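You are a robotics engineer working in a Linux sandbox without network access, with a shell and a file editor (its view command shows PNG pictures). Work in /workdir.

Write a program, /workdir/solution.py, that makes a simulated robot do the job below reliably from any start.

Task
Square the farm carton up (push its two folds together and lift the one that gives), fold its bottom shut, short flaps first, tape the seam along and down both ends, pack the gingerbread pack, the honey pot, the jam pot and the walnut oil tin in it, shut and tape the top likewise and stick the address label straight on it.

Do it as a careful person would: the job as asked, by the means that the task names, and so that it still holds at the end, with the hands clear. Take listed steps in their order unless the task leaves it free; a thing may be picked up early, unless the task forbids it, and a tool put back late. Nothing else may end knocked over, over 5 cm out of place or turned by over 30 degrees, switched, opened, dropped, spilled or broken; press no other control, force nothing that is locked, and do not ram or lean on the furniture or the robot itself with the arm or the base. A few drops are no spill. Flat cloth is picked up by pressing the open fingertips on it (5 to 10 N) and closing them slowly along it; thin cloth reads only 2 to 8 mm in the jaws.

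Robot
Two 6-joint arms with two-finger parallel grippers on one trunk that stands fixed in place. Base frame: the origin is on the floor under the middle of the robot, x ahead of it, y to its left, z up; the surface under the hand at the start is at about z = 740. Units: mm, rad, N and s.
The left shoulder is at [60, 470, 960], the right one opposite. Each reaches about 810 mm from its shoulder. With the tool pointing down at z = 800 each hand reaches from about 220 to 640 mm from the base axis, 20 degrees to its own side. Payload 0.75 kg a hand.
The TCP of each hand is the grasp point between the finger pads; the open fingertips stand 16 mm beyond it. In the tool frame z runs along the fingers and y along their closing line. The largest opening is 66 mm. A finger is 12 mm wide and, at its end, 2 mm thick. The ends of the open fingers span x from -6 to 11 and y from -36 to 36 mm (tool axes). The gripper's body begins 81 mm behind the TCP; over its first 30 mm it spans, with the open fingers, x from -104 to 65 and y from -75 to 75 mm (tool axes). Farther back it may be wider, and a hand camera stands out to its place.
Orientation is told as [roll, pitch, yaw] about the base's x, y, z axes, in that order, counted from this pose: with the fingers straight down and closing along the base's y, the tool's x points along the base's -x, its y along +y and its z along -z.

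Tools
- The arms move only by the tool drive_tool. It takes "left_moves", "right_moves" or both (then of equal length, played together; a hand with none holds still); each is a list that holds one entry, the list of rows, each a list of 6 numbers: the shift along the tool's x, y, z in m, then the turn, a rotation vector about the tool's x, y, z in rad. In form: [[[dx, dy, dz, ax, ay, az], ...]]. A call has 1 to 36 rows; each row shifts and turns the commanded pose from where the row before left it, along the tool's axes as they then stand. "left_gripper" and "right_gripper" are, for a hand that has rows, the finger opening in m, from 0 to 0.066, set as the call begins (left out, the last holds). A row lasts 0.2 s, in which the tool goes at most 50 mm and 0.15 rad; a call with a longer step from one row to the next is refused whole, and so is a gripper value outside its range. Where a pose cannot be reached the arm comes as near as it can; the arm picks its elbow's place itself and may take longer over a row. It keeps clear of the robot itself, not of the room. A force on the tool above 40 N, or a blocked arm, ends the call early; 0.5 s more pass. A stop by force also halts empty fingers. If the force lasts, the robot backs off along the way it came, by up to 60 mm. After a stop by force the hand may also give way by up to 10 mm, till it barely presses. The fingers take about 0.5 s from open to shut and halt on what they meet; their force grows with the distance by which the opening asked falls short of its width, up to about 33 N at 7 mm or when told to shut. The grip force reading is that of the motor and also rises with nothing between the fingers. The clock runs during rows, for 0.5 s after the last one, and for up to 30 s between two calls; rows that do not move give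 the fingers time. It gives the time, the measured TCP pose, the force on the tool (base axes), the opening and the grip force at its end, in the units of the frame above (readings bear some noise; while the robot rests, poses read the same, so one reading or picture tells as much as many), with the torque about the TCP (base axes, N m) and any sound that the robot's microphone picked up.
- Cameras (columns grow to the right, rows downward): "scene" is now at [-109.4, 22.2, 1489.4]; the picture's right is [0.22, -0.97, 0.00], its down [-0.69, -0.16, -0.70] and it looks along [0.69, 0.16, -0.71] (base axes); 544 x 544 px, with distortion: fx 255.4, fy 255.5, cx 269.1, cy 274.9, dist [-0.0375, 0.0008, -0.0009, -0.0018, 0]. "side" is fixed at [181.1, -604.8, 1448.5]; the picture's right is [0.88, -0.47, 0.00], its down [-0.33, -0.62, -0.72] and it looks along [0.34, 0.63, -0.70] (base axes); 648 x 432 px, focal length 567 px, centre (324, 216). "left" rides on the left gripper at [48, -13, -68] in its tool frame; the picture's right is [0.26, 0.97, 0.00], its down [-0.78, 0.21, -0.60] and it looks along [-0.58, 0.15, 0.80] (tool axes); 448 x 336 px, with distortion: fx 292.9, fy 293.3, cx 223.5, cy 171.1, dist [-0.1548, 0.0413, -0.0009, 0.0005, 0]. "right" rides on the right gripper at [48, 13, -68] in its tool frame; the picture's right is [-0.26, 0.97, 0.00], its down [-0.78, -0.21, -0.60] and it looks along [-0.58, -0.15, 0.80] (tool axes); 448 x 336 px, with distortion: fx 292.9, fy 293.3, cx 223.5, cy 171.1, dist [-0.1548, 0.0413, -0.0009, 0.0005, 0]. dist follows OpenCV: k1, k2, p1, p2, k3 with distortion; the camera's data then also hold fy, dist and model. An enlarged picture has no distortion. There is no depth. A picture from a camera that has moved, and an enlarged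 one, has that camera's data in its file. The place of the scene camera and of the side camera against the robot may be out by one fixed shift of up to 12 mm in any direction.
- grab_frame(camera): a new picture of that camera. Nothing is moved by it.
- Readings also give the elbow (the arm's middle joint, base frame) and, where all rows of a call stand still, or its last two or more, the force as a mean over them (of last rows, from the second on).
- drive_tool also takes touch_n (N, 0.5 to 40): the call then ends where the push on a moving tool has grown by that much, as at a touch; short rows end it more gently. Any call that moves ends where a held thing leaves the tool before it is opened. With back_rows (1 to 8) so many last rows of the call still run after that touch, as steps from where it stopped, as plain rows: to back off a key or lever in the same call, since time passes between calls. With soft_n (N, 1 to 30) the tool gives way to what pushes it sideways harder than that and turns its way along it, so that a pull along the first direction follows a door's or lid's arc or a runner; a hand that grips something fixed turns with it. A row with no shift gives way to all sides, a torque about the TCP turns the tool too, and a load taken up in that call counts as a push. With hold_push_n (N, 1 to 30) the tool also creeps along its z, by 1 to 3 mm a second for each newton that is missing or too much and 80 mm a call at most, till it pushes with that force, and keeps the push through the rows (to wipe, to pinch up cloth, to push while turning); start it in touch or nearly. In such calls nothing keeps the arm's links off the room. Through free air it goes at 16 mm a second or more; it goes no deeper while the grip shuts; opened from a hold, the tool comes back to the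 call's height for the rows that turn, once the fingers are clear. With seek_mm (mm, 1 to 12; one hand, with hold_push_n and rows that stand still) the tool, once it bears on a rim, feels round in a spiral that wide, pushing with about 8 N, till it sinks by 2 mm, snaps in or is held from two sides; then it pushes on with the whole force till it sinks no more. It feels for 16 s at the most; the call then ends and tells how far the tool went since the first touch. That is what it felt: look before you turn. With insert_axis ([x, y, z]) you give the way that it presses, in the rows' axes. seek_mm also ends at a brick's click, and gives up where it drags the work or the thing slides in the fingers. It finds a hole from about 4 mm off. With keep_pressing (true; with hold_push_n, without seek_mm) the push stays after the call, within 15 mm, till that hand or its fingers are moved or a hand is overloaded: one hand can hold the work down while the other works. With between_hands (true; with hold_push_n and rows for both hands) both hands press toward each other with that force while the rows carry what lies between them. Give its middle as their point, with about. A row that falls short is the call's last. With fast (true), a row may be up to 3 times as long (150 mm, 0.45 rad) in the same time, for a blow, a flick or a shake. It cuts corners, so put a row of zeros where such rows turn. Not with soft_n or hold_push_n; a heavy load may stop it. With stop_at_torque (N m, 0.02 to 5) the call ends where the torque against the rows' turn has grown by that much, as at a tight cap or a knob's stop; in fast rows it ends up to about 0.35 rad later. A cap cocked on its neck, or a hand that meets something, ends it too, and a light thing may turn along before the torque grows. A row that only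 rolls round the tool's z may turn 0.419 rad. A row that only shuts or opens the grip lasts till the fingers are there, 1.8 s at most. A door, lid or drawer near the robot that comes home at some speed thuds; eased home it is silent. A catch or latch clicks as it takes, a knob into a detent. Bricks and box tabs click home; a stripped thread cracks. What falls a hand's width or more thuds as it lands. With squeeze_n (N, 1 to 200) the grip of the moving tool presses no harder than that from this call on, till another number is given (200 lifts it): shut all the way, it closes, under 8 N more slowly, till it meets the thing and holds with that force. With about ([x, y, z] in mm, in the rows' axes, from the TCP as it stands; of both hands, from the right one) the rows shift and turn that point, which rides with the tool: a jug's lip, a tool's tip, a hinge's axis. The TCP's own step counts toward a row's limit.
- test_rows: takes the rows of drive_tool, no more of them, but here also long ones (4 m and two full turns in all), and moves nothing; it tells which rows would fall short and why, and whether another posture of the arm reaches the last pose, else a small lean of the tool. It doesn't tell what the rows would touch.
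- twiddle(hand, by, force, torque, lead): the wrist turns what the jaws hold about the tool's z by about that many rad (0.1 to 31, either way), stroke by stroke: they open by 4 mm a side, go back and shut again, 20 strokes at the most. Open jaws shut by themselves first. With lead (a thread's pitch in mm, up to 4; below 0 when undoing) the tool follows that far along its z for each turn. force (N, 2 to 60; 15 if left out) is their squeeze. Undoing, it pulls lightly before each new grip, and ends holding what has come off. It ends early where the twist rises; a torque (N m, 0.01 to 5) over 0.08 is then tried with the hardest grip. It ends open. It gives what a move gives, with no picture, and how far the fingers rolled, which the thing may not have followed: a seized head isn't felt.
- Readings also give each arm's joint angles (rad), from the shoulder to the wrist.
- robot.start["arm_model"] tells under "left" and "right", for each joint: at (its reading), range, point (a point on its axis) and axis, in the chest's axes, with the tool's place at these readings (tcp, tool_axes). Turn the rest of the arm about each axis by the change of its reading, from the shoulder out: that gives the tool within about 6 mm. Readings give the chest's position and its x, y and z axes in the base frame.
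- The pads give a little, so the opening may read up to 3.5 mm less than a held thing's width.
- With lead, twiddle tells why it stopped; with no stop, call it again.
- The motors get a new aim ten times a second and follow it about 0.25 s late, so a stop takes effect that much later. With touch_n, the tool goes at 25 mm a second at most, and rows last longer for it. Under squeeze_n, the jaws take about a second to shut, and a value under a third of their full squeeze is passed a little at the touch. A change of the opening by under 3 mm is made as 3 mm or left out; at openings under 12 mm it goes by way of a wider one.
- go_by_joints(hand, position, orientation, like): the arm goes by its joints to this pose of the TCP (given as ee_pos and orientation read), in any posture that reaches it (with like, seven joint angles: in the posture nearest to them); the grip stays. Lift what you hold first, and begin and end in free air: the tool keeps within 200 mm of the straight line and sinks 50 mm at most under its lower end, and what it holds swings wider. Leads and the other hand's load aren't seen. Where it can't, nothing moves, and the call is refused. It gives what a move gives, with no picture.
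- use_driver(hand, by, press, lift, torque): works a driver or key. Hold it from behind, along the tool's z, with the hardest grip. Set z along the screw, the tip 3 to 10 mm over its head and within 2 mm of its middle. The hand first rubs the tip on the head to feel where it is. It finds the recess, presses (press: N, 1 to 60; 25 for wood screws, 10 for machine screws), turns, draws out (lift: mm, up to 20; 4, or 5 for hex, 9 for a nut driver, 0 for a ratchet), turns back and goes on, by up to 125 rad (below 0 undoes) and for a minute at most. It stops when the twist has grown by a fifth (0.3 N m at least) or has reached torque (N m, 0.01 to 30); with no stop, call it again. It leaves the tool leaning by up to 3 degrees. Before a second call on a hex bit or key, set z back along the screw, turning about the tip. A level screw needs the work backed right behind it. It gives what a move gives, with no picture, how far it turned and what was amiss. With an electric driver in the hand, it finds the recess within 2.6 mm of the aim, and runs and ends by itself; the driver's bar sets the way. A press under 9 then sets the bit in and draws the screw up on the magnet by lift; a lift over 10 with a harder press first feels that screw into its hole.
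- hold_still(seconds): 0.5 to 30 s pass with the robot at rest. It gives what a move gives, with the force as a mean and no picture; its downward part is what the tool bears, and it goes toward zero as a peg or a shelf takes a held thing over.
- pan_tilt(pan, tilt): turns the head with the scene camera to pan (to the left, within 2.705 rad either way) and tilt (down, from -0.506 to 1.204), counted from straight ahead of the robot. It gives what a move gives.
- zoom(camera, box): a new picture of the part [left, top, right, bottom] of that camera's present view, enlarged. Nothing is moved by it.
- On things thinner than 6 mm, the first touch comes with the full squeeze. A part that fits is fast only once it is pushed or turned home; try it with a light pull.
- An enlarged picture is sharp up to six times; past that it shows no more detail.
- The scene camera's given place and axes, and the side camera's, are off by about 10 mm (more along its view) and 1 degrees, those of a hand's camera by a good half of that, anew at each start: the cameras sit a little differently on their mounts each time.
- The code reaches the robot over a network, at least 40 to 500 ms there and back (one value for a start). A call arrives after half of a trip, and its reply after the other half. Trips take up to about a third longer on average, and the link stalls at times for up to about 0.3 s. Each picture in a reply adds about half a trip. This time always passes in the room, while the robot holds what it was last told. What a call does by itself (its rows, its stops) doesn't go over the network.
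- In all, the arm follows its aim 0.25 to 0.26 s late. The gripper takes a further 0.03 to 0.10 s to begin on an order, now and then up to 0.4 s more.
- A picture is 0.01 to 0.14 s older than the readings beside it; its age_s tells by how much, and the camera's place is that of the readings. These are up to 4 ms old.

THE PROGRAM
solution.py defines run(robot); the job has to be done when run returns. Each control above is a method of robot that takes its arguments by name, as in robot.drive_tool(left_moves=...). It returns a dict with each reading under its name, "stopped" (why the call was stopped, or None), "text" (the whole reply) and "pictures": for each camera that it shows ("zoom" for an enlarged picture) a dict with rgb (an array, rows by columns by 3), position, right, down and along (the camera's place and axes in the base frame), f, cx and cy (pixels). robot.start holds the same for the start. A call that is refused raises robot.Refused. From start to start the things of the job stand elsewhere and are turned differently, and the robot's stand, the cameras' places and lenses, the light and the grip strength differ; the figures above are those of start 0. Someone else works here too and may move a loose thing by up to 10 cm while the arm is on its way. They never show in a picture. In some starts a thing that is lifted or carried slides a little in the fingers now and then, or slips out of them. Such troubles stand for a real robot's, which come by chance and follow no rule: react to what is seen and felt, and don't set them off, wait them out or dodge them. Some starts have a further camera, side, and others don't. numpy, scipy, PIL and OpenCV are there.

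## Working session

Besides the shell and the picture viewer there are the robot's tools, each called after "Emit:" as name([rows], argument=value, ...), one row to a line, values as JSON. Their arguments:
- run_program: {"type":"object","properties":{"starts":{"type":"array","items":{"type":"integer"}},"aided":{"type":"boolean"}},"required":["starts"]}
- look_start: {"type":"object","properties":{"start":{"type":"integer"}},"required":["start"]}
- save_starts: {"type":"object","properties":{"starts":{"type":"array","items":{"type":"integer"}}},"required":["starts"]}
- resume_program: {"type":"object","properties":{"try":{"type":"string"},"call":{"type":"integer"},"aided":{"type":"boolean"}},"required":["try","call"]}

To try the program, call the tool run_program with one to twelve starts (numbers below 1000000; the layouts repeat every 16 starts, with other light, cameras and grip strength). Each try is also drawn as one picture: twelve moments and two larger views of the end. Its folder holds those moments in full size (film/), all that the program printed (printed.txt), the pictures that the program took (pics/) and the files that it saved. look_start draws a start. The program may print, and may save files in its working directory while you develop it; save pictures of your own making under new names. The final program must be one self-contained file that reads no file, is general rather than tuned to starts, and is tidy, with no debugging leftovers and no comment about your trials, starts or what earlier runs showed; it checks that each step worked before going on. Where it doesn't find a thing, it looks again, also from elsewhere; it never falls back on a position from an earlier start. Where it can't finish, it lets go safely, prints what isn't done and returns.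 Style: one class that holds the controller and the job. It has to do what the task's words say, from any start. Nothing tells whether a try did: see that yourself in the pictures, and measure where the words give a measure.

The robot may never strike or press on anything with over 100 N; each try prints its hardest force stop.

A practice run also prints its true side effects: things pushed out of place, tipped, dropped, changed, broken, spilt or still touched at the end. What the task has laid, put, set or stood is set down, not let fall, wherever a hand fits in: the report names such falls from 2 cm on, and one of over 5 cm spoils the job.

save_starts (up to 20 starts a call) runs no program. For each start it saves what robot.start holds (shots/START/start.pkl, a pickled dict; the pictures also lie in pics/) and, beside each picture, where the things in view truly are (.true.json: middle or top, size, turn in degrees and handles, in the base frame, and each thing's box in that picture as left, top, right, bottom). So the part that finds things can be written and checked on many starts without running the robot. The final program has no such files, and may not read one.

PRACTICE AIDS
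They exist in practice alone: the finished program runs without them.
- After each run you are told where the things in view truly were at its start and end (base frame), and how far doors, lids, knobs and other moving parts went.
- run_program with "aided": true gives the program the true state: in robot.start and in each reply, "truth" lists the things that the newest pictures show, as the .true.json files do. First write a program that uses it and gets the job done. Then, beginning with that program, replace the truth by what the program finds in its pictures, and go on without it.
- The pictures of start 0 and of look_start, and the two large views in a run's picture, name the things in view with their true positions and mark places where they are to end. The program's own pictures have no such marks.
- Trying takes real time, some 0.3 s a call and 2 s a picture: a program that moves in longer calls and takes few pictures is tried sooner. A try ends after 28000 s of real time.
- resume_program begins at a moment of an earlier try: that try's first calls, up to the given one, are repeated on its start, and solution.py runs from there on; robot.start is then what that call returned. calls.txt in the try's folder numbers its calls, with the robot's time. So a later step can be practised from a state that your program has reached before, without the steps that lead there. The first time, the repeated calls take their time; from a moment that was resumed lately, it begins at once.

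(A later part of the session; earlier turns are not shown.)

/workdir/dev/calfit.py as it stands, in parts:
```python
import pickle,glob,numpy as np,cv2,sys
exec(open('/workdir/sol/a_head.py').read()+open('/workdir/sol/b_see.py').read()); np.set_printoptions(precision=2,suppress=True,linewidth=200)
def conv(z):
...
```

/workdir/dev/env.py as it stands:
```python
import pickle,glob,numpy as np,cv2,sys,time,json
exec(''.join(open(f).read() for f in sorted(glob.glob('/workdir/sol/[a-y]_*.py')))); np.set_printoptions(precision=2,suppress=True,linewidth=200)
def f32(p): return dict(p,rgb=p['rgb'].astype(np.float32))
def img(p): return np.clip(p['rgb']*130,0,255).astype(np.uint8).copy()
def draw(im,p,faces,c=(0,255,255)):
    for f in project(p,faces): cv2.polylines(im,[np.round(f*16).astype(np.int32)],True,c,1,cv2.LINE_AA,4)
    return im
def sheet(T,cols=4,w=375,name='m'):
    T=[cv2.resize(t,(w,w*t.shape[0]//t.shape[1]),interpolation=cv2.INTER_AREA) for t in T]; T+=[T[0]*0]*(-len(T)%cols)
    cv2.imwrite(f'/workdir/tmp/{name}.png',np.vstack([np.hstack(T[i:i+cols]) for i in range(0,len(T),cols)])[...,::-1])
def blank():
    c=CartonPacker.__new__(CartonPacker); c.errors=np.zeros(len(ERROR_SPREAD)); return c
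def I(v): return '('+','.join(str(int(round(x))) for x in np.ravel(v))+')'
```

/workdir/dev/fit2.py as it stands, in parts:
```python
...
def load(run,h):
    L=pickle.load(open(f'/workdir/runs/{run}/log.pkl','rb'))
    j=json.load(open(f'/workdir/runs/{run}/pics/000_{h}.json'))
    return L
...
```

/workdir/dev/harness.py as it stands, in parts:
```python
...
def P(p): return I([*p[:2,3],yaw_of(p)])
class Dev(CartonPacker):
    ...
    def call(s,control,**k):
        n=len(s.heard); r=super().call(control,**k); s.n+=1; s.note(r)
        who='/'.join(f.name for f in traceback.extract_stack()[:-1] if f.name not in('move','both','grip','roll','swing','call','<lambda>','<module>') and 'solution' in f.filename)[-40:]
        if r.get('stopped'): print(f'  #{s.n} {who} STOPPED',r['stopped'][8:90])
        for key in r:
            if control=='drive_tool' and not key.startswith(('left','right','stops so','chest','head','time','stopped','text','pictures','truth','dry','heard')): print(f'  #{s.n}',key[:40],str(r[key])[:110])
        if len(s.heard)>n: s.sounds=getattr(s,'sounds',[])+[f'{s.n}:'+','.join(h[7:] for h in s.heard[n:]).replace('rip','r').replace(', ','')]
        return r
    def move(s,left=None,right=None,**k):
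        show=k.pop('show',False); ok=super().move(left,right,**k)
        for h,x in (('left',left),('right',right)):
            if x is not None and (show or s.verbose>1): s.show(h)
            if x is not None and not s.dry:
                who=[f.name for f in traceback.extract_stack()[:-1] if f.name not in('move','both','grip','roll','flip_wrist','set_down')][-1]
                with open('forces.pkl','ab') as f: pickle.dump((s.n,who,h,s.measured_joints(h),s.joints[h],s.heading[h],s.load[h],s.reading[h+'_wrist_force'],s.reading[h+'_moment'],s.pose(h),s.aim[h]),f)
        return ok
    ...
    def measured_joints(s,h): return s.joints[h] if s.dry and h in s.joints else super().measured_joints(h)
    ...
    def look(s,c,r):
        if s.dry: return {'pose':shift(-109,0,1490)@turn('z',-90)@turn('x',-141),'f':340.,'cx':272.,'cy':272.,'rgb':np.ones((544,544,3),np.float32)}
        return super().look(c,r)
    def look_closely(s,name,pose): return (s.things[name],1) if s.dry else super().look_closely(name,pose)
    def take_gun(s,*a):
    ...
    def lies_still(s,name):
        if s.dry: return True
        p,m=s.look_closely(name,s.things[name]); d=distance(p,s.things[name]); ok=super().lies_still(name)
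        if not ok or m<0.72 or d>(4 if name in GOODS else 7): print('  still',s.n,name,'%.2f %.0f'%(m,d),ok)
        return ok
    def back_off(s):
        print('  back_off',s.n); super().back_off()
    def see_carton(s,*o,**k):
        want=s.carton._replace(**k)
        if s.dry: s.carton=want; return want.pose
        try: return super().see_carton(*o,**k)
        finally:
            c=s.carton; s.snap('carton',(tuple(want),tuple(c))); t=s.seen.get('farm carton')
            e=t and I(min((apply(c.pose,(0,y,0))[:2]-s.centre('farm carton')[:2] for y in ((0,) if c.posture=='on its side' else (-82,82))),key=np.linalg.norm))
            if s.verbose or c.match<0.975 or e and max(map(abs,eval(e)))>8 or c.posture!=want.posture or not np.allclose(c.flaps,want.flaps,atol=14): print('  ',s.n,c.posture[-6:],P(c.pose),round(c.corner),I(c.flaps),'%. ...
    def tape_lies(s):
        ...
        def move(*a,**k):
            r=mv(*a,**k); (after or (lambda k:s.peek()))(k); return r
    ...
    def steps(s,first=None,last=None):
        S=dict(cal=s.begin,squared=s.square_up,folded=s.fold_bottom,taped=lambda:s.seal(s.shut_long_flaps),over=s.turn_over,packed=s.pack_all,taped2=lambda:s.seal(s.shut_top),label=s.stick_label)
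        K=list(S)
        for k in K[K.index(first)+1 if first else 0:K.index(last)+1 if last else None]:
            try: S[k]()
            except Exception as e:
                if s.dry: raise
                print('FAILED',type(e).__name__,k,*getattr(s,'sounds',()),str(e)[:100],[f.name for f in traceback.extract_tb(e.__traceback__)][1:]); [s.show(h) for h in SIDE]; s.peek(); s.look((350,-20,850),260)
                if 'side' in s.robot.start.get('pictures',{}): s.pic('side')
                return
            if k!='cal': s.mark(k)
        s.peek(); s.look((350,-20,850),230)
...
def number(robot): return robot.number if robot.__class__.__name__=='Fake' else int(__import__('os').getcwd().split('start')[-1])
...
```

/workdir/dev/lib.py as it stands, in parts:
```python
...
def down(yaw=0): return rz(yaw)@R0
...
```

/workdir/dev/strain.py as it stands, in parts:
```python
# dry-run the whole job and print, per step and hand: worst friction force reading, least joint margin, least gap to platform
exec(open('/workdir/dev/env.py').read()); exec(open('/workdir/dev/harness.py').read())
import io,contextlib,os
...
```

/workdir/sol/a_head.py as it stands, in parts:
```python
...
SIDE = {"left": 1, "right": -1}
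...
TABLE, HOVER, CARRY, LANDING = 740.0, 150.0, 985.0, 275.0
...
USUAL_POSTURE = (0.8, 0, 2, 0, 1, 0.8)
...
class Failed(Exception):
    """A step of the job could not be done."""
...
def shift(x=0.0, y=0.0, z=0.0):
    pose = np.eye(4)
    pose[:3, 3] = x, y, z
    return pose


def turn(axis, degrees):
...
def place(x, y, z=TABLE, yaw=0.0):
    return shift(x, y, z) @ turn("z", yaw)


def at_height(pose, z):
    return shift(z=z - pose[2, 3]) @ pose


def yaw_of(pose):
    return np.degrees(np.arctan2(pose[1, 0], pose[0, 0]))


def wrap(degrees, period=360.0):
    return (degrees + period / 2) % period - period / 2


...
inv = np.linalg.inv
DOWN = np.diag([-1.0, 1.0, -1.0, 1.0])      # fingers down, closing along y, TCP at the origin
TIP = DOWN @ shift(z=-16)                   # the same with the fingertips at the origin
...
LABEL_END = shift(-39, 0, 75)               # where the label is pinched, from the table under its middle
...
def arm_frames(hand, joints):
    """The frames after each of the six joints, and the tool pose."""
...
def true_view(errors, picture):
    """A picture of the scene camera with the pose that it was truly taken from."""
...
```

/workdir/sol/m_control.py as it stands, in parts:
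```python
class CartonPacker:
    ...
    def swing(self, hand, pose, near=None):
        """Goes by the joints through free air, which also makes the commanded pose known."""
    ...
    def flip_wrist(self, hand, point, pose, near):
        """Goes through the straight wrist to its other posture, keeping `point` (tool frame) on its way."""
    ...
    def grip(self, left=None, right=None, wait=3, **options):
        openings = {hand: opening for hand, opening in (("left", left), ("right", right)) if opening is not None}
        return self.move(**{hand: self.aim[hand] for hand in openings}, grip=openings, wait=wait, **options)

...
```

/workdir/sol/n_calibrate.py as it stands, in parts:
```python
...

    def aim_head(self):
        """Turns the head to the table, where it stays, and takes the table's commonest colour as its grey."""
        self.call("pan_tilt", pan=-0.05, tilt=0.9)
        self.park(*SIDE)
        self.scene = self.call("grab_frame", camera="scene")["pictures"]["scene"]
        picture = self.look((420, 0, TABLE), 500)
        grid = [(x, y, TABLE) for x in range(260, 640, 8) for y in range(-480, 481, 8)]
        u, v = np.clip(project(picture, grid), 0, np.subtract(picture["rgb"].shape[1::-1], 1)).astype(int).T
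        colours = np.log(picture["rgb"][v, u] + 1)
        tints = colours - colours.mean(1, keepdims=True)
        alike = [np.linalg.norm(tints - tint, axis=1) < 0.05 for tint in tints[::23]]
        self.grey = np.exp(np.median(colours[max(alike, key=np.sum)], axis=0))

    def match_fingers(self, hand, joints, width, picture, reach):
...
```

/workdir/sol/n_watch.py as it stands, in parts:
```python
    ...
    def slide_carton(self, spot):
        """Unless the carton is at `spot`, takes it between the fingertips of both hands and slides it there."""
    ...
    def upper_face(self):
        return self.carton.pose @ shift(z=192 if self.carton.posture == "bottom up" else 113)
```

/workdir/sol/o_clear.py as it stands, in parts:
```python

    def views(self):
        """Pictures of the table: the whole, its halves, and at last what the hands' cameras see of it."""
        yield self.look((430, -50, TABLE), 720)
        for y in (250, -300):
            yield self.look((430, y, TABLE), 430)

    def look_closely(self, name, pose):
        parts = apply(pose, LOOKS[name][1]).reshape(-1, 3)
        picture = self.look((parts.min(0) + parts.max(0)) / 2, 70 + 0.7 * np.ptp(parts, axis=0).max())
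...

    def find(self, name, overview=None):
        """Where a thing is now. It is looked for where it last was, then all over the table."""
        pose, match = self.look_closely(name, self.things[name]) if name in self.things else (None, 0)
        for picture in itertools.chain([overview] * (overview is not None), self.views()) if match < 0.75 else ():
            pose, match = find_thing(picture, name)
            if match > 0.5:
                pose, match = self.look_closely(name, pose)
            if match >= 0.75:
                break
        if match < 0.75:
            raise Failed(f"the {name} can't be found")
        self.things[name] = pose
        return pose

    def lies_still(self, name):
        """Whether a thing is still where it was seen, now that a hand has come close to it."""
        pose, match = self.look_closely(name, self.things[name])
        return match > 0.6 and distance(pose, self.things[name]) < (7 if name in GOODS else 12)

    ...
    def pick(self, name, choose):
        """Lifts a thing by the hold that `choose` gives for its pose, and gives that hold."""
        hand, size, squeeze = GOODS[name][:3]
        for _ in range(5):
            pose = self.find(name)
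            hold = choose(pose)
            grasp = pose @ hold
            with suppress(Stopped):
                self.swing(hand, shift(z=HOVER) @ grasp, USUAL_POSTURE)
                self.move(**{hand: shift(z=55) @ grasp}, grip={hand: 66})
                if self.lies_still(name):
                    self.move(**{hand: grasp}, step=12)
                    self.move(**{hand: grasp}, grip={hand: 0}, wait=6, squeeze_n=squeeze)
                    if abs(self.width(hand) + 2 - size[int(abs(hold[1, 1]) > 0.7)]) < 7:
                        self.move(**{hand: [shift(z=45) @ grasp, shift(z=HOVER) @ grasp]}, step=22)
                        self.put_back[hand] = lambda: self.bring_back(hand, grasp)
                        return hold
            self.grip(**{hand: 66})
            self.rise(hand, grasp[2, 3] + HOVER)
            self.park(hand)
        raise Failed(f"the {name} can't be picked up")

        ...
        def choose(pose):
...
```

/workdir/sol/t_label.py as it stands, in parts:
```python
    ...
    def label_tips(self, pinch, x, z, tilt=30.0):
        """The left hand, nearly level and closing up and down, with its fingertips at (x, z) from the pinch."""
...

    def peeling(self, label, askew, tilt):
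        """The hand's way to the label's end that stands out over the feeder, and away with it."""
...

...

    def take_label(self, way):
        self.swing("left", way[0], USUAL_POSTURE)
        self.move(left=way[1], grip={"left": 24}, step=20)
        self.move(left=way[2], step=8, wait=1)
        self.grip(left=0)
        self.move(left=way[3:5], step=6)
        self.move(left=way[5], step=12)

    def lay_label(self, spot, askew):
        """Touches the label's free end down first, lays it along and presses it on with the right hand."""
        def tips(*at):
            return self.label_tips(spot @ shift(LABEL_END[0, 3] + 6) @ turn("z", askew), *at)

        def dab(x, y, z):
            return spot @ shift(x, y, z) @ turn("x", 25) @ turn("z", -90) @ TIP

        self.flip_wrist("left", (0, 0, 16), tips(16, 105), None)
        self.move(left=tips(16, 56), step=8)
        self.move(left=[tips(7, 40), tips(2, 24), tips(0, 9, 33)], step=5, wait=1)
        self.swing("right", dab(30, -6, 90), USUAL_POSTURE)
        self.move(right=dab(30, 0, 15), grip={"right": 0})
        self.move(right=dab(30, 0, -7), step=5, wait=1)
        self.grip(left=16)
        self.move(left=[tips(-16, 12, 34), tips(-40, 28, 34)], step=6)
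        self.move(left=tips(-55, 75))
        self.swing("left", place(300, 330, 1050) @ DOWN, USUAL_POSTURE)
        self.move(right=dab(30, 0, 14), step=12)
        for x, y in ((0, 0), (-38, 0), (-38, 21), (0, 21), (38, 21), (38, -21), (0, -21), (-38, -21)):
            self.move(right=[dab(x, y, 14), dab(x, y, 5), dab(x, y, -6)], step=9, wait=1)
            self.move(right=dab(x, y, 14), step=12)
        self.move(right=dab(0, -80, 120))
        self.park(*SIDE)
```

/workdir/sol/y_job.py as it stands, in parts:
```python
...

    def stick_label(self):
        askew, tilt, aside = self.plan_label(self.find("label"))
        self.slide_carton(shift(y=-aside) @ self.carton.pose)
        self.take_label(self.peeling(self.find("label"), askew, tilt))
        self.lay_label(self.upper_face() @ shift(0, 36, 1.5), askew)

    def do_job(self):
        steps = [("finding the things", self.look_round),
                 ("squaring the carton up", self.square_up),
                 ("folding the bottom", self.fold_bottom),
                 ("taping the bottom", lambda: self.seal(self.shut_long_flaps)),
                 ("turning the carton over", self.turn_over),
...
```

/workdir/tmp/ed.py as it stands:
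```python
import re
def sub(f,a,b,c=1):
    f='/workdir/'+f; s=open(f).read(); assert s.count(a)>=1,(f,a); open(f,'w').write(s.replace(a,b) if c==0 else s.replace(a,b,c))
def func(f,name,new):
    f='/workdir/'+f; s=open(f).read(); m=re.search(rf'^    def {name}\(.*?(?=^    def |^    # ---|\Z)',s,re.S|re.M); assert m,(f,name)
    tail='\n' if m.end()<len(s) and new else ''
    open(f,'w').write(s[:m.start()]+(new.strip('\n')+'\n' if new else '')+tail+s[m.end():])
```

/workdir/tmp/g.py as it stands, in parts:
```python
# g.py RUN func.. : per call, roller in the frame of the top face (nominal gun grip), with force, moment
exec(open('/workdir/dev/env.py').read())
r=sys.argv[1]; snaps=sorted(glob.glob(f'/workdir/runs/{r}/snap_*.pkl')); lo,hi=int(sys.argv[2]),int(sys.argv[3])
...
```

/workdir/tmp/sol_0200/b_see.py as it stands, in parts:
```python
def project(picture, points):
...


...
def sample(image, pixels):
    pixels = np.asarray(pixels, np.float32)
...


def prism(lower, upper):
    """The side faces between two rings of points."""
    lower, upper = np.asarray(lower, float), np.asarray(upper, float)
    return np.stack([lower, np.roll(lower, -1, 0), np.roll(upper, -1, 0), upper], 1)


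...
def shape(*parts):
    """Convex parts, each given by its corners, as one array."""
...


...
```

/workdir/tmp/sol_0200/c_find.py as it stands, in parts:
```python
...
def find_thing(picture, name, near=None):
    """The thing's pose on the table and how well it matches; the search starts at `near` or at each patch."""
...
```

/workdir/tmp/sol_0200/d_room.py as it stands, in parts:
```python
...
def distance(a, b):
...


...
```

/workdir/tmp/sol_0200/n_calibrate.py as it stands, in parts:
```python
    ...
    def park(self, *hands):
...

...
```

```bash
cd /workdir; python3 - <<'E'
import sys; sys.argv=sys.argv[:1]
exec(open('/workdir/dev/env.py').read())
seen=set()
for f in sorted(glob.glob('runs/*/marks.pkl')):
    n=int(f.split('start')[1].split('/')[0])
    try: m=pickle.load(open(f,'rb'))
    except Exception: continue
    if 'cal' not in m: continue
    try: st=pickle.loads(m['cal'][1])
    except Exception: continue
    if n in seen or not st.get('truth'): continue
    seen.add(n)
    t0={x['name']:x for g in glob.glob(f'shots/{n%16}/pics/*.true.json') for x in json.load(open(g))['things']}
    o=[(k,I(np.subtract(t['centre'],t0[k]['centre']))) for k,t in st['truth'].items() if k in t0 and 'centre' in t and np.linalg.norm(np.subtract(t['centre'],t0[k]['centre']))>6 and 'wall' not in k and 'flap' not in k]
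    print(n,o,end='; ')
E
```

```text
15 []; 5 []; 9 []; 0 []; 10 []; 14 []; 2 []; 3 []; 6 []; 7 []; 12 []; 1 []; 11 []; 16 []; 20 []; 21 []; 22 []; 26 []; 30 []; 
```

```bash
cd /workdir; python3 - <<'E'
exec(open('tmp/ed.py').read())
sub('sol/n_calibrate.py','''    def aim_head(self):
        """Turns the head to the table, where it stays, and takes the table's commonest colour as its grey."""
        self.call("pan_tilt", pan=-0.05, tilt=0.9)
        self.park(*SIDE)
        self.scene = self.call("grab_frame", camera="scene")["pictures"]["scene"]
        picture = self.look((420, 0, TABLE), 500)
        grid = [(x, y, TABLE) for x in range(260, 640, 8) for y in range(-480, 481, 8)]
        u, v = np.clip(project(picture, grid), 0, np.subtract(picture["rgb"].shape[1::-1], 1)).astype(int).T
        colours = np.log(picture["rgb"][v, u] + 1)
        tints = colours - colours.mean(1, keepdims=True)
        alike = [np.linalg.norm(tints - tint, axis=1) < 0.05 for tint in tints[::23]]
        self.grey = np.exp(np.median(colours[max(alike, key=np.sum)], axis=0))
''','''    def look_from_hand(self, hand, y):
        """The same from a hand's camera, held high over the table at `y`."""
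        self.swing(hand, place(320, y, 1110) @ turn("y", 14) @ DOWN, USUAL_POSTURE)
        self.grip(**{hand: 66})
        height, width = self.robot.start["pictures"][hand]["rgb"].shape[:2]
        picture = self.call("zoom", camera=hand, box=[0, 0, width, height])["pictures"]["zoom"]
        correction = self.pose(hand) @ inv(arm_frames(hand, self.measured_joints(hand))[1])
        picture = dict(picture, pose=correction @ true_view(np.zeros_like(self.errors), picture)["pose"],
                       rgb=cv2.GaussianBlur(picture["rgb"].astype(np.float32), (0, 0), 0.7))
        self.park(hand)
        return dict(picture, rgb=picture["rgb"] / table_grey(picture))

    def aim_head(self):
        """Turns the head to the table, where it stays."""
        self.call("pan_tilt", pan=-0.05, tilt=0.9)
        self.park(*SIDE)
        self.scene = self.call("grab_frame", camera="scene")["pictures"]["scene"]
        self.grey = table_grey(self.look((420, 0, TABLE), 500))
''')
sub('sol/b_see.py','''def prism(lower''','''def table_grey(picture):
    """The commonest colour of the table, but for what the robot's dark parts hide."""
    grid = [(x, y, TABLE) for x in range(260, 640, 8) for y in range(-480, 481, 8)]
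    colours = np.log([sample(channel, project(picture, grid)) + 1 for channel in cv2.split(picture["rgb"])]).T
    colours = colours[np.isfinite(colours).all(1)]
    colours = colours[colours.mean(1) > np.percentile(colours.mean(1), 70) - 0.6]
    tints = colours - colours.mean(1, keepdims=True)
    alike = [np.linalg.norm(tints - tint, axis=1) < 0.05 for tint in tints[::23]]
    return np.exp(np.median(colours[max(alike, key=np.sum)], axis=0))


def prism(lower''')
func('sol/o_clear.py','views','''    def views(self):
        """Pictures of the table: the whole, its halves, and at last what the hands' cameras see of it."""
        yield self.look((430, -50, TABLE), 720)
        for y in (250, -300):
            yield self.look((430, y, TABLE), 430)
        for hand, y in itertools.product(SIDE, (150, 430)):
            yield self.look_from_hand(hand, SIDE[hand] * y)
''')
func('sol/o_clear.py','find','''    def find(self, name, overview=None):
        """Where a thing is now. It is looked for where it last was, then all over the table."""
        def sightings():
            if name in self.things:
                yield self.look_closely(name, self.things[name])
            for picture in itertools.chain([overview] if overview else [], self.views()):
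                pose, match = find_thing(picture, name)
                if match > 0.5:
                    yield self.look_closely(name, pose)
                if match > 0.8:
                    yield pose, match

        for pose, match in sightings():
            if match >= 0.75:
                self.things[name] = pose
                return pose
        raise Failed(f"the {name} can't be found")
''')
sub('sol/o_clear.py','''        for _ in range(5):
            pose = self.find(name)
            hold = choose(pose)''','''        for attempt in range(6):
            pose = self.find(name)
            hold = choose(pose)''')
sub('sol/o_clear.py','''                if self.lies_still(name):
                    self.move(**{hand: grasp}, step=12)''','''                if attempt > 2 or self.lies_still(name):
                    self.move(**{hand: grasp}, step=12)''')
func('sol/t_label.py','take_label','''    def label_spot(self):
        return self.upper_face() @ shift(0, 36, 1.5)

    def take_label(self):
        """Peels the label off the feeder and brings it over the carton; gives how far askew it is pinched."""
        for _ in range(4):
            askew, tilt, aside = self.plan_label(self.find("label"))
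            self.slide_carton(shift(y=-aside) @ self.carton.pose)
            way = self.peeling(self.find("label"), askew, tilt)
            try:
                self.swing("left", way[0], USUAL_POSTURE)
                self.move(left=way[1], grip={"left": 24}, step=20)
                self.move(left=way[2], step=8, wait=1)
            except Stopped:
                self.back_off()
                continue
            self.grip(left=0)
            self.move(left=way[3:5], step=6)
            self.move(left=way[5], step=12)
            self.flip_wrist("left", (0, 0, 16), self.laying(askew, 16, 105), None)
            if self.look_closely("label", self.things["label"])[1] < 0.5:
                return askew
            self.back_off()
        raise Failed("the label stays on the feeder")

    def laying(self, askew, *at):
        return self.label_tips(self.label_spot() @ shift(LABEL_END[0, 3] + 6) @ turn("z", askew), *at)
''')
func('sol/t_label.py','lay_label','''    def dab(self, spot, x, y, z):
        return spot @ shift(x, y, z) @ turn("x", 25) @ turn("z", -90) @ TIP

    def lay_label(self, askew):
        """Touches the label's free end down first, lays it along, and lets go once the right hand holds it down."""
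        def tips(*at):
            return self.laying(askew, *at)

        spot = self.label_spot()
        self.move(left=tips(16, 56), step=8)
        self.move(left=[tips(7, 40), tips(2, 24), tips(0, 9, 33)], step=5, wait=1)
        self.swing("right", self.dab(spot, 30, -6, 90), USUAL_POSTURE)
        self.move(right=self.dab(spot, 30, 0, 15), grip={"right": 0})
        self.move(right=self.dab(spot, 30, 0, -7), step=5, wait=1)
        self.grip(left=16)
        self.move(left=[tips(-16, 12, 34), tips(-40, 28, 34)], step=6)
        self.move(left=tips(-55, 75))
        self.swing("left", place(300, 330, 1050) @ DOWN, USUAL_POSTURE)
        self.move(right=self.dab(spot, 30, 0, 14), step=12)
        self.move(right=self.dab(spot, 0, -80, 120))
        self.park(*SIDE)

    def see_label(self):
        """Where the label lies on the carton."""
        spot = self.label_spot()
        lower = shift(z=TABLE + LABEL_END[2, 3] - spot[2, 3])
        picture = self.look(spot[:3, 3], 150)
        pose, match = find_thing(dict(picture, pose=lower @ picture["pose"]), "label", at_height(spot, TABLE))
        if match < 0.7:
            raise Failed("the label isn't seen on the carton")
        return place(*pose[:2, 3], spot[2, 3], yaw_of(spot) + wrap(yaw_of(pose) - yaw_of(spot), 180))

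    def press_label(self, label):
        self.swing("right", self.dab(label, 0, -6, 90), USUAL_POSTURE)
        self.move(right=self.dab(label, 0, 0, 30), grip={"right": 0})
        for x, y in ((0, 0), (-38, 0), (-38, 21), (0, 21), (38, 21), (38, -21), (0, -21), (-38, -21)):
            self.move(right=[self.dab(label, x, y, z) for z in (14, 5, -6)], step=9, wait=1)
            self.move(right=self.dab(label, x, y, 14), step=12)
        self.move(right=self.dab(label, 0, -80, 120))
        self.park("right")
''')
func('sol/y_job.py','stick_label','''    def stick_label(self):
        askew = self.take_label()
        for action in (lambda: self.lay_label(askew), lambda: self.press_label(self.see_label())):
            try:
                action()
            except Stopped:
                self.back_off()
        self.see_carton()
        if abs(yaw_of(inv(self.carton.pose) @ self.see_label())) > 8:
            raise Failed("the label lies askew")
''')
s=open('dev/harness.py').read()
s=s.replace("    def back_off(s):",'''    def find(s,name,*a):
        old=s.things.get(name); p=super().find(name,*a)
        if old is not None and name!='flat carton' and distance(old,p)>16: print('  jump',s.n,name,P(old),P(p))
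        return p
    def see_label(s):
        if s.dry: return s.label_spot()
        p=super().see_label(); d=inv(s.label_spot())@p; print(' label',I(d[:2,3]),'%.1f'%yaw_of(d),end=' '); return p
    def plan_label(s,l):
        p=super().plan_label(l); print(' plan',p,end=' '); return p
    def back_off(s):''')
s=s.replace("return (s.things[name],1) if s.dry else","return (s.things[name],float(not(name=='label' and s.aim['left'][1,3]<200))) if s.dry else")
s=s.replace("or c.posture!=want.posture or not","or distance(c.pose,want.pose)>35 or c.posture!=want.posture or not")
open('dev/harness.py','w').write(s)
E
dev/b 14 <<'E'
@safely
def run(robot):
    d=Dev(robot,'115_start30','taped2'); d.verbose=0; d.steps('taped2')
    for hand,y in itertools.product(SIDE,(150,430)):
        if d.dry: break
        p=d.look_from_hand(hand,SIDE[hand]*y); pickle.dump(p,open(f'hand_{hand}{y}.pkl','wb'))
E
```

```text
dry ok
resume 115_start30 506
```

```bash
cd /workdir; dev/b 14 <<'E'
@safely
def run(robot):
    d=Dev(robot); d.verbose=0; d.steps(None,'cal')
    for hand,y in itertools.product(SIDE,(150,430)):
        if d.dry or number(robot) not in (32,35): break
        p=d.look_from_hand(hand,SIDE[hand]*y); pickle.dump((p,d.things),open(f'hand_{hand}{y}.pkl','wb'))
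    d.steps('cal')
E
cp -r sol tmp/sol_0400
```

```text
dry ok
```

Emit:
run_program(starts=[32,35,38,40,41], aided=true)

```text
start 32: the program ran to its end; ended at 1706 s after 810 calls; force stops 1, the hardest at 40 N; side effects: none; picture: runs/122_start32/film.png
truly, at the start (base frame, mm): gingerbread pack middle [371.0, 338.0, 761.0], turned 119.0 degrees; farm carton inside top [365.0, -22.0, 823.0], turned -11.0 degrees; honey pot middle [317.0, -243.0, 769.0], turned 121.0 degrees; jam pot middle [632.0, -264.0, 769.0], turned -9.0 degrees; walnut oil tin middle [270.0, 254.0, 774.0], turned -99.0 degrees; address label middle [544.0, 269.0, 815.0], turned -104.0 degrees; farm carton left bottom flap middle [327.0, -58.0, 748.0], turned to 0.0 degrees (shut 90.0, open 0.0); farm carton front bottom flap middle [356.0, -68.0, 742.0], turned to 0.0 degrees (shut 90.0, open 0.0); farm carton left wall middle [346.0, 32.0, 748.0], turned to 2.0 degrees (shut 90.0, open 0.0); farm carton back bottom flap middle [513.0, -100.0, 751.0], turned to 0.0 degrees (shut 90.0, open 0.0); farm carton left top flap middle [364.0, 123.0, 748.0], turned to 0.0 degrees (shut 90.0, open 0.0); farm carton back wall middle [532.0, -5.0, 751.0], turned to 178.0 degrees (shut 90.0, open 0.0); farm carton front top flap middle [394.0, 121.0, 742.0], turned to 0.0 degrees (shut 90.0, open 0.0); farm carton back top flap middle [551.0, 89.0, 751.0], turned to 0.0 degrees (shut 90.0, open 0.0); label feeder middle [576.0, 261.0, 777.0], turned -104.0 degrees; red tape gun middle [453.0, -437.0, 769.0], turned 4.0 degrees
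truly, at the end (base frame, mm): farm carton middle [344.0, -95.0, 797.0], turned 172.0 degrees; gingerbread pack middle [415.0, -20.0, 768.0], turned 83.0 degrees; address label middle [362.0, 21.0, 855.0], turned -103.0 degrees; red tape gun middle [462.0, -436.0, 769.0], turned 4.0 degrees
truly, parts that move: farm carton left bottom flap turns from 90 (shut) to 0 (open) degrees: 0 at the start, 0 to 114.4 on the way, 89.7 at the end; farm carton front bottom flap turns from 90 (shut) to 0 (open) degrees: 0 at the start, -9.3 to 90.3 on the way, 90 at the end; farm carton left wall turns from 90 (shut) to 0 (open) degrees: 2 at the start, 2 to 129.7 on the way, 88.2 at the end; farm carton back bottom flap turns from 90 (shut) to 0 (open) degrees: 0 at the start, -10.5 to 90.3 on the way, 90 at the end; farm carton left top flap turns from 90 (shut) to 0 (open) degrees: 0 at the start, 0 to 111.9 on the way, 90 at the end; farm carton back wall turns from 90 (shut) to 0 (open) degrees: 178 at the start, 50.3 to 178 on the way, 91.8 at the end; farm carton front top flap turns from 90 (shut) to 0 (open) degrees: 0 at the start, -100.1 to 90.3 on the way, 89.4 at the end; farm carton back top flap turns from 90 (shut) to 0 (open) degrees: 0 at the start, -95.8 to 90.3 on the way, 90.3 at the end
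== cal 60       ('(375,26,742)', -11.0, 0)
  #105 square_up/make_room/move_aside/pick/pick STOPPED in row 6 (right hand): the held thing left the tool; the commanded pose is now the
  pry 191 224 (395,-13,0) 7.8 False (6)
  pry 246 276 (393,-9,1) 8.6 True (9)
== squared 285 == folded 350  gun (-181,33,-14) (0,3,1)  gun (-188,33,-10) (0,4,-1) == taped 407 382:r 383:rr 384:rr 386:r 389:r 390:rr 391:r 392:r 394:snap
== over 433   #449 run/run/steps/pack_all/pack/pick/pick STOPPED in row 6 (left hand): the held thing left the tool; the commanded pose is now the 
  #509 run/run/steps/pack_all/pack/pick/pick STOPPED in row 5 (left hand): the force on the tool passed its limit at 40 N (the readings
== packed 529  gun (-180,33,-13) (0,2,2)  gun (-192,33,-5) (0,1,-1)   #586 teps/seal/tape/put_gun_back/lay_gun_down STOPPED in row 7 (right hand): the held thing left the tool; the commanded pose is now the
  jump 591 tape gun (454,-432,4) (395,-410,17)
    tape NOT all there 595
 gun (-179,33,-13) (0,5,-3)  gun (-188,33,-10) (0,4,-1)     tape NOT all there 651
 gun (-183,33,-13) (0,3,2)  gun (-189,33,-10) (0,4,-1)     tape NOT all there 707
 gun (-179,33,-14) (0,3,2)  gun (-192,33,-4) (0,0,-1) == taped2 761 568:r 569:rrrr 570:rr 572:r 575:r 576:rrr 584:snap 586:thud 623:r 624:rr 625:rr 630:r 631:rrr 638:snap 679:r 680:rr 681:rr 682:r 683:r 686:r 687:rrr 695:snap 734:r 735:rsnapr 736:rr 738:r 741:r 742:rr 746:r 747:rsnapr 748:snap  plan (-15, 30, 0)  label (6,-2) -5.3 FAILED Failed label the carton isn't seen upright ['stick_label', 'see_carton', 'see_carton']
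#807 l p(330,471,1132) e(0,1,2) r(0,0,0) F(1,0,0) w16.3
#807 r p(329,-472,1130) e(-1,-2,0) r(0,0,0) F(8,1,4) w0.0
      ('(344,-95,797)', 172.0, 90)

start 35: the program ran to its end; ended at 1080 s after 563 calls; force stops 0; side effects: none; picture: runs/122_start35/film.png
truly, at the start (base frame, mm): gingerbread pack middle [309.0, 289.0, 761.0], turned -1.0 degrees; farm carton inside top [437.0, -23.0, 823.0], turned -173.0 degrees; honey pot middle [238.0, -318.0, 769.0], turned 131.0 degrees; jam pot middle [433.0, -260.0, 769.0], turned -171.0 degrees; walnut oil tin middle [292.0, 142.0, 774.0], turned -47.0 degrees; address label middle [483.0, 212.0, 815.0], turned -63.0 degrees; farm carton back top flap middle [297.0, -188.0, 751.0], turned to 0.0 degrees (shut 90.0, open 0.0); farm carton front top flap middle [455.0, -167.0, 742.0], turned to 0.0 degrees (shut 90.0, open 0.0); farm carton left top flap middle [485.0, -160.0, 748.0], turned to 0.0 degrees (shut 90.0, open 0.0); farm carton back wall middle [285.0, -92.0, 751.0], turned to 178.0 degrees (shut 90.0, open 0.0); farm carton left wall middle [473.0, -68.0, 748.0], turned to 2.0 degrees (shut 90.0, open 0.0); farm carton back bottom flap middle [273.0, 4.0, 751.0], turned to 0.0 degrees (shut 90.0, open 0.0); farm carton front bottom flap middle [431.0, 24.0, 742.0], turned to 0.0 degrees (shut 90.0, open 0.0); farm carton left bottom flap middle [462.0, 24.0, 748.0], turned to 0.0 degrees (shut 90.0, open 0.0); red tape gun middle [348.0, -501.0, 769.0], turned -2.0 degrees; label feeder middle [512.0, 227.0, 777.0], turned -63.0 degrees
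truly, at the end (base frame, mm): farm carton middle [350.0, -88.0, 797.0], turned 171.0 degrees; gingerbread pack middle [423.0, -13.0, 768.0], turned 81.0 degrees; walnut oil tin middle [295.0, 2.0, 782.0], turned -10.0 degrees; address label middle [366.0, 28.0, 855.0], turned -102.0 degrees; red tape gun middle [361.0, -506.0, 769.0], turned -3.0 degrees
truly, parts that move: farm carton back top flap turns from 90 (shut) to 0 (open) degrees: 0 at the start, -99.1 to 90.3 on the way, 90.3 at the end; farm carton front top flap turns from 90 (shut) to 0 (open) degrees: 0 at the start, -99 to 90.3 on the way, 90 at the end; farm carton left top flap turns from 90 (shut) to 0 (open) degrees: 0 at the start, 0 to 112.7 on the way, 90 at the end; farm carton back wall turns from 90 (shut) to 0 (open) degrees: 178 at the start, 49.8 to 178 on the way, 92.2 at the end; farm carton left wall turns from 90 (shut) to 0 (open) degrees: 2 at the start, 2 to 130.2 on the way, 87.8 at the end; farm carton back bottom flap turns from 90 (shut) to 0 (open) degrees: 0 at the start, -10.3 to 90.3 on the way, 90 at the end; farm carton front bottom flap turns from 90 (shut) to 0 (open) degrees: 0 at the start, -9 to 90.3 on the way, 90 at the end; farm carton left bottom flap turns from 90 (shut) to 0 (open) degrees: 0 at the start, 0 to 115.2 on the way, 89.7 at the end
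== cal 60       None
  pry 191 217 (315,3,5) 7.8 True (18)
== squared 226 == folded 291  gun (-184,33,-13) (0,3,1)  gun (-191,33,-7) (0,1,0) == taped 347 322:r 323:rrr 324:rr 329:r 330:rr 331:r 332:r 333:r 334:snap
== over 373 == packed 449  gun (-184,33,-14) (0,3,1)  gun (-191,33,-11) (0,4,1) == taped2 514 489:r 490:rr 491:rr 493:r 496:r 497:rr 499:r 500:rsnapr 501:snap  plan (-15, 30, 0)  label (3,-1) -3.5 FAILED Failed label the carton isn't seen upright ['stick_label', 'see_carton', 'see_carton']
#560 l p(330,472,1134) e(0,2,4) r(0,0,0) F(1,-1,0) w16.1
#560 r p(330,-471,1130) e(0,-1,0) r(-1,0,0) F(10,1,4) w0.0
      ('(350,-88,797)', 171.0, 90)

start 38: the program ran to its end; ended at 1189 s after 648 calls; force stops 4, the hardest at 44 N; side effects: none; picture: runs/122_start38/film.png
truly, at the start (base frame, mm): farm carton middle [339.0, 80.0, 742.0], turned -99.0 degrees; gingerbread pack middle [251.0, 327.0, 761.0], turned -13.0 degrees; farm carton inside top [290.0, 88.0, 823.0], turned -99.0 degrees; honey pot middle [218.0, -236.0, 769.0], turned 55.0 degrees; jam pot middle [384.0, -225.0, 769.0], turned -70.0 degrees; walnut oil tin middle [313.0, 449.0, 774.0], turned -149.0 degrees; address label middle [383.0, 306.0, 815.0], turned -75.0 degrees; farm carton back wall middle [314.0, -78.0, 751.0], turned to 178.0 degrees (shut 90.0, open 0.0); farm carton back top flap middle [409.0, -93.0, 751.0], turned to 0.0 degrees (shut 90.0, open 0.0); farm carton back bottom flap middle [219.0, -62.0, 751.0], turned to 0.0 degrees (shut 90.0, open 0.0); farm carton front top flap middle [434.0, 65.0, 742.0], turned to 0.0 degrees (shut 90.0, open 0.0); farm carton left wall middle [344.0, 110.0, 748.0], turned to 2.0 degrees (shut 90.0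, open 0.0); farm carton left top flap middle [435.0, 95.0, 748.0], turned to 0.0 degrees (shut 90.0, open 0.0); farm carton front bottom flap middle [244.0, 95.0, 742.0], turned to 0.0 degrees (shut 90.0, open 0.0); farm carton left bottom flap middle [252.0, 125.0, 748.0], turned to 0.0 degrees (shut 90.0, open 0.0); label feeder middle [415.0, 315.0, 777.0], turned -75.0 degrees
truly, at the end (base frame, mm): farm carton middle [327.0, -144.0, 876.0], turned -12.0 degrees; gingerbread pack middle [251.0, 327.0, 761.0], turned -13.0 degrees; farm carton inside top [343.0, -64.0, 926.0], turned -12.0 degrees; honey pot middle [291.0, -507.0, 769.0], turned 55.0 degrees; jam pot middle [544.0, -281.0, 769.0], turned -70.0 degrees; walnut oil tin middle [313.0, 449.0, 774.0], turned -149.0 degrees; address label middle [369.0, 338.0, 815.0], turned -93.0 degrees; label feeder middle [402.0, 336.0, 777.0], turned -93.0 degrees; red tape gun middle [406.0, -383.0, 769.0], turned 7.0 degrees; farm carton front bottom flap middle [335.0, -104.0, 932.0], turned to 89.6 degrees (shut 90.0, open 0.0)
truly, parts that move: farm carton back wall turns from 90 (shut) to 0 (open) degrees: 178 at the start, 48.5 to 178 on the way, 92.4 at the end; farm carton back top flap turns from 90 (shut) to 0 (open) degrees: 0 at the start, -9.7 to 2.1 on the way, 0.4 at the end; farm carton back bottom flap turns from 90 (shut) to 0 (open) degrees: 0 at the start, -19.8 to 90.3 on the way, 90.3 at the end; farm carton front top flap turns from 90 (shut) to 0 (open) degrees: 0 at the start, -2.4 to 10.4 on the way, 2.8 at the end; farm carton left wall turns from 90 (shut) to 0 (open) degrees: 2 at the start, 2 to 131.5 on the way, 87.6 at the end; farm carton left top flap turns from 90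 (shut) to 0 (open) degrees: 0 at the start, -9.6 to 0 on the way, -0.6 at the end; farm carton front bottom flap turns from 90 (shut) to 0 (open) degrees: 0 at the start, -9 to 90.3 on the way, 89.6 at the end; farm carton left bottom flap turns from 90 (shut) to 0 (open) degrees: 0 at the start, -21.1 to 116.6 on the way, 90 at the end
== cal 60       ('(339,80,742)', -99.0, 0)
  #141 un/run/steps/square_up/pry_open/pry_open STOPPED in row 3 (right hand): the force on the tool passed its limit at 40 N (the reading
  back_off 141
   152 s side (345,84,3) -4 (5,-1,2,0) 0.994 (8,0) 
  #194 un/run/steps/square_up/pry_open/pry_open STOPPED in row 10 (right hand): the force on the tool passed its limit at 40 N (the readin
  back_off 194
  #249 un/run/steps/square_up/pry_open/pry_open STOPPED in row 3 (right hand): the force on the tool passed its limit at 44 N (the reading
  back_off 249
   261 s side (362,20,-4) 72 (0,0,0,0) 0.000 (85,-49) 
  #265 run/run/steps/square_up/make_room/drag STOPPED in row 5 (right hand): the force on the tool passed its limit at 42 N (the reading
  back_off 265
   277 s side (277,74,0) 11 (0,0,0,0) 0.964 (-14,6) 
  still 283 flat carton 0.87 12 True
  pry 322 346 (322,19,-4) 8.6 True (15)
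== squared 355 146:thud 199:thud == folded 420  gun (-182,33,-14) (0,3,0)  gun (-188,33,-10) (0,4,-1)     tape NOT all there 479
 gun (-181,33,-15) (0,3,1)  gun (-188,33,-11) (0,4,-1)     tape NOT all there 534
 gun (-181,33,-15) (0,3,0)  gun (-188,33,-10) (0,4,-1)     tape NOT all there 590
 gun (-181,33,-14) (0,3,0)  gun (-189,33,-10) (0,4,-1)     tape NOT all there 645
FAILED Failed taped 452:r 453:rr 454:rr 459:r 460:rr 464:snapr 465:r 466:snap 507:r 508:rr 509:rr 514:r 515:rr 516:snap 519:r 520:r 521:snap 562:r 563:rr 564:rr 569:r 570:rrr 575:snapr 576:r 577:snap 618:r 619:rr 620:rr 625:r 626:rsnapr 630:snapr 631:r 632:snap the tape doesn't hold ['<lambda>', 'seal']
#645 l p(329,471,1131) e(-1,1,1) r(0,0,0) F(0,-1,-6) w0.0
#645 r p(329,-470,1133) e(-1,0,3) r(0,0,0) F(1,0,-4) w50.1
     fb=90 ('(327,-144,876)', -12.0, 90)

start 40: the program ran to its end; ended at 1137 s after 564 calls; force stops 0; side effects: none; picture: runs/122_start40/film.png
truly, at the start (base frame, mm): farm carton middle [450.0, -40.0, 742.0], turned -90.0 degrees; gingerbread pack middle [372.0, 336.0, 761.0], turned 129.0 degrees; farm carton inside top [400.0, -40.0, 823.0], turned -90.0 degrees; honey pot middle [328.0, -372.0, 769.0], turned -177.0 degrees; jam pot middle [514.0, -386.0, 769.0], turned -32.0 degrees; walnut oil tin middle [431.0, 117.0, 774.0], turned 152.0 degrees; address label middle [548.0, 200.0, 815.0], turned -90.0 degrees; farm carton left bottom flap middle [358.0, -10.0, 748.0], turned to 0.0 degrees (shut 90.0, open 0.0); farm carton front bottom flap middle [354.0, -40.0, 742.0], turned to 0.0 degrees (shut 90.0, open 0.0); farm carton back bottom flap middle [354.0, -200.0, 751.0], turned to 0.0 degrees (shut 90.0, open 0.0); farm carton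 left wall middle [450.0, -10.0, 748.0], turned to 2.0 degrees (shut 90.0, open 0.0); farm carton back wall middle [450.0, -200.0, 751.0], turned to 178.0 degrees (shut 90.0, open 0.0); label feeder middle [581.0, 200.0, 777.0], turned -90.0 degrees; farm carton left top flap middle [542.0, -10.0, 748.0], turned to 0.0 degrees (shut 90.0, open 0.0); farm carton front top flap middle [546.0, -40.0, 742.0], turned to 0.0 degrees (shut 90.0, open 0.0); farm carton back top flap middle [546.0, -200.0, 751.0], turned to 0.0 degrees (shut 90.0, open 0.0)
truly, at the end (base frame, mm): farm carton middle [344.0, -86.0, 797.0], turned 172.0 degrees; gingerbread pack middle [417.0, -16.0, 768.0], turned 81.0 degrees; farm carton inside top [355.0, -5.0, 748.0], turned 172.0 degrees; walnut oil tin middle [294.0, 4.0, 782.0], turned 172.0 degrees; address label middle [361.0, 30.0, 855.0], turned -100.0 degrees; red tape gun middle [472.0, -511.0, 769.0], turned 6.0 degrees
truly, parts that move: farm carton left bottom flap turns from 90 (shut) to 0 (open) degrees: 0 at the start, -0.5 to 117.6 on the way, 89.7 at the end; farm carton front bottom flap turns from 90 (shut) to 0 (open) degrees: 0 at the start, -9.6 to 90.3 on the way, 90 at the end; farm carton back bottom flap turns from 90 (shut) to 0 (open) degrees: 0 at the start, -9.9 to 90.3 on the way, 90 at the end; farm carton left wall turns from 90 (shut) to 0 (open) degrees: 2 at the start, 2 to 130.8 on the way, 90.3 at the end; farm carton back wall turns from 90 (shut) to 0 (open) degrees: 178 at the start, 49.2 to 178 on the way, 89.7 at the end; farm carton left top flap turns from 90 (shut) to 0 (open) degrees: 0 at the start, 0 to 112.5 on the way, 90 at the end; farm carton front top flap turns from 90 (shut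) to 0 (open) degrees: 0 at the start, -99.8 to 90.3 on the way, 90.1 at the end; farm carton back top flap turns from 90 (shut) to 0 (open) degrees: 0 at the start, -97.9 to 90.3 on the way, 90.3 at the end
== cal 60       ('(450,-40,742)', -90.0, 0)
  pry 121 148 (367,-27,0) 7.8 True (10)
== squared 157 == folded 222  gun (-183,33,19) (0,-2,-4)   jump 256 tape gun (468,-509,5) (483,-504,5)
 gun (-182,33,-12) (0,3,0)  gun (-191,33,-11) (0,5,-1)     tape NOT all there 297
 gun (-181,33,-12) (0,3,1)  gun (-195,33,-7) (0,1,-1) == taped 349 272:r 273:rr 274:rr 279:r 280:rrr 282:r 284:snap 324:r 325:rrr 326:rr 331:r 332:rrr 334:r 335:r 336:snap
== over 375 == packed 451  gun (-182,33,-11) (0,3,0)  gun (-192,33,-11) (0,5,-1) == taped2 515 490:r 491:rr 492:rr 497:r 498:rr 500:r 501:r 502:snap  plan (-15, 30, 0)  label (4,-1) -2.2 FAILED Failed label the carton isn't seen upright ['stick_label', 'see_carton', 'see_carton']
#561 l p(330,471,1134) e(0,1,4) r(0,0,0) F(0,0,1) w16.2
#561 r p(330,-472,1130) e(0,-2,0) r(0,0,0) F(9,1,5) w0.0
      ('(344,-86,797)', 172.0, 90)

start 41: the program ran to its end; ended at 1017 s after 568 calls; force stops 0; side effects: none; picture: runs/122_start41/film.png
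truly, at the start (base frame, mm): farm carton middle [438.0, 39.0, 742.0], turned -104.0 degrees; gingerbread pack middle [307.0, 352.0, 761.0], turned -106.0 degrees; farm carton inside top [390.0, 50.0, 823.0], turned -104.0 degrees; honey pot middle [291.0, -316.0, 769.0], turned -117.0 degrees; jam pot middle [568.0, -313.0, 769.0], turned -39.0 degrees; walnut oil tin middle [287.0, 227.0, 774.0], turned 71.0 degrees; address label middle [447.0, 257.0, 815.0], turned -76.0 degrees; farm carton back wall middle [400.0, -117.0, 751.0], turned to 178.0 degrees (shut 90.0, open 0.0); farm carton right wall middle [393.0, -146.0, 745.0], turned to 2.0 degrees (shut 90.0, open 0.0); farm carton back bottom flap middle [307.0, -94.0, 751.0], turned to 0.0 degrees (shut 90.0, open 0.0); farm carton right bottom flap middle [303.0, -124.0, 745.0], turned to -0.0 degrees (shut 90.0, open 0.0); farm carton back top flap middle [494.0, -140.0, 751.0], turned to 0.0 degrees (shut 90.0, open 0.0); label feeder middle [479.0, 265.0, 777.0], turned -76.0 degrees; farm carton left bottom flap middle [356.0, 90.0, 748.0], turned to 0.0 degrees (shut 90.0, open 0.0); farm carton front bottom flap middle [345.0, 62.0, 742.0], turned to 0.0 degrees (shut 90.0, open 0.0); farm carton left wall middle [446.0, 68.0, 748.0], turned to 2.0 degrees (shut 90.0, open 0.0)
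truly, at the end (base frame, mm): farm carton middle [348.0, -87.0, 797.0], turned 170.0 degrees; gingerbread pack middle [420.0, -15.0, 768.0], turned -101.0 degrees; walnut oil tin middle [296.0, 4.0, 782.0], turned -10.0 degrees; address label middle [366.0, 27.0, 855.0], turned -103.0 degrees; red tape gun middle [469.0, -488.0, 769.0], turned -9.0 degrees; label feeder middle [479.0, 265.0, 777.0], turned -76.0 degrees
truly, parts that move: farm carton back wall turns from 90 (shut) to 0 (open) degrees: 178 at the start, 49.9 to 178 on the way, 92.1 at the end; farm carton right wall turns from 90 (shut) to 0 (open) degrees: 2 at the start, 2 to 130.1 on the way, 87.9 at the end; farm carton back bottom flap turns from 90 (shut) to 0 (open) degrees: 0 at the start, -10.8 to 90.3 on the way, 90 at the end; farm carton right bottom flap turns from 90 (shut) to 0 (open) degrees: -0 at the start, -2 to 117.1 on the way, 89.7 at the end; farm carton back top flap turns from 90 (shut) to 0 (open) degrees: 0 at the start, -97.5 to 90.3 on the way, 90.3 at the end; farm carton left bottom flap turns from 90 (shut) to 0 (open) degrees: 0 at the start, 0 to 115.4 on the way, 89.7 at the end; farm carton front bottom flap turns from 90 (shut) to 0 (open) degrees: 0 at the start, -9.6 to 90.3 on the way, 90 at the end; farm carton left wall turns from 90 (shut) to 0 (open) degrees: 2 at the start, 2 to 130.1 on the way, 87.9 at the end
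== cal 60       ('(438,39,742)', -104.0, 0)
  pry 120 152 (385,-37,0) 7.8 False (7)
  pry 175 205 (394,-40,0) 8.6 True (10)
== squared 214 == folded 279  gun (-178,33,-14) (0,3,1)  gun (-192,33,-9) (0,3,-1) == taped 335 310:r 311:rrr 312:rr 317:r 318:rr 319:r 320:r 322:snap
== over 361 == packed 437  gun (-176,33,-14) (0,3,1)  gun (-194,33,-8) (0,2,0)   #491 teps/seal/tape/put_gun_back/lay_gun_down STOPPED in row 8 (right hand): the held thing left the tool; the commanded pose is now the
  jump 496 tape gun (463,-487,-9) (409,-477,10)
 gun (-176,33,-11) (0,5,-4) == taped2 519 476:r 477:rrr 478:rr 483:r 484:rr 485:r 486:r 487:r 488:snaprsnap 491:thud  plan (-15, 30, 0)  label (3,-3) -3.4 FAILED Failed label the carton isn't seen upright ['stick_label', 'see_carton', 'see_carton']
#565 l p(329,472,1134) e(-1,2,4) r(0,0,0) F(1,0,0) w16.0
#565 r p(330,-471,1130) e(0,-1,0) r(0,0,0) F(9,0,6) w0.0
      ('(348,-87,797)', 170.0, 90)
```

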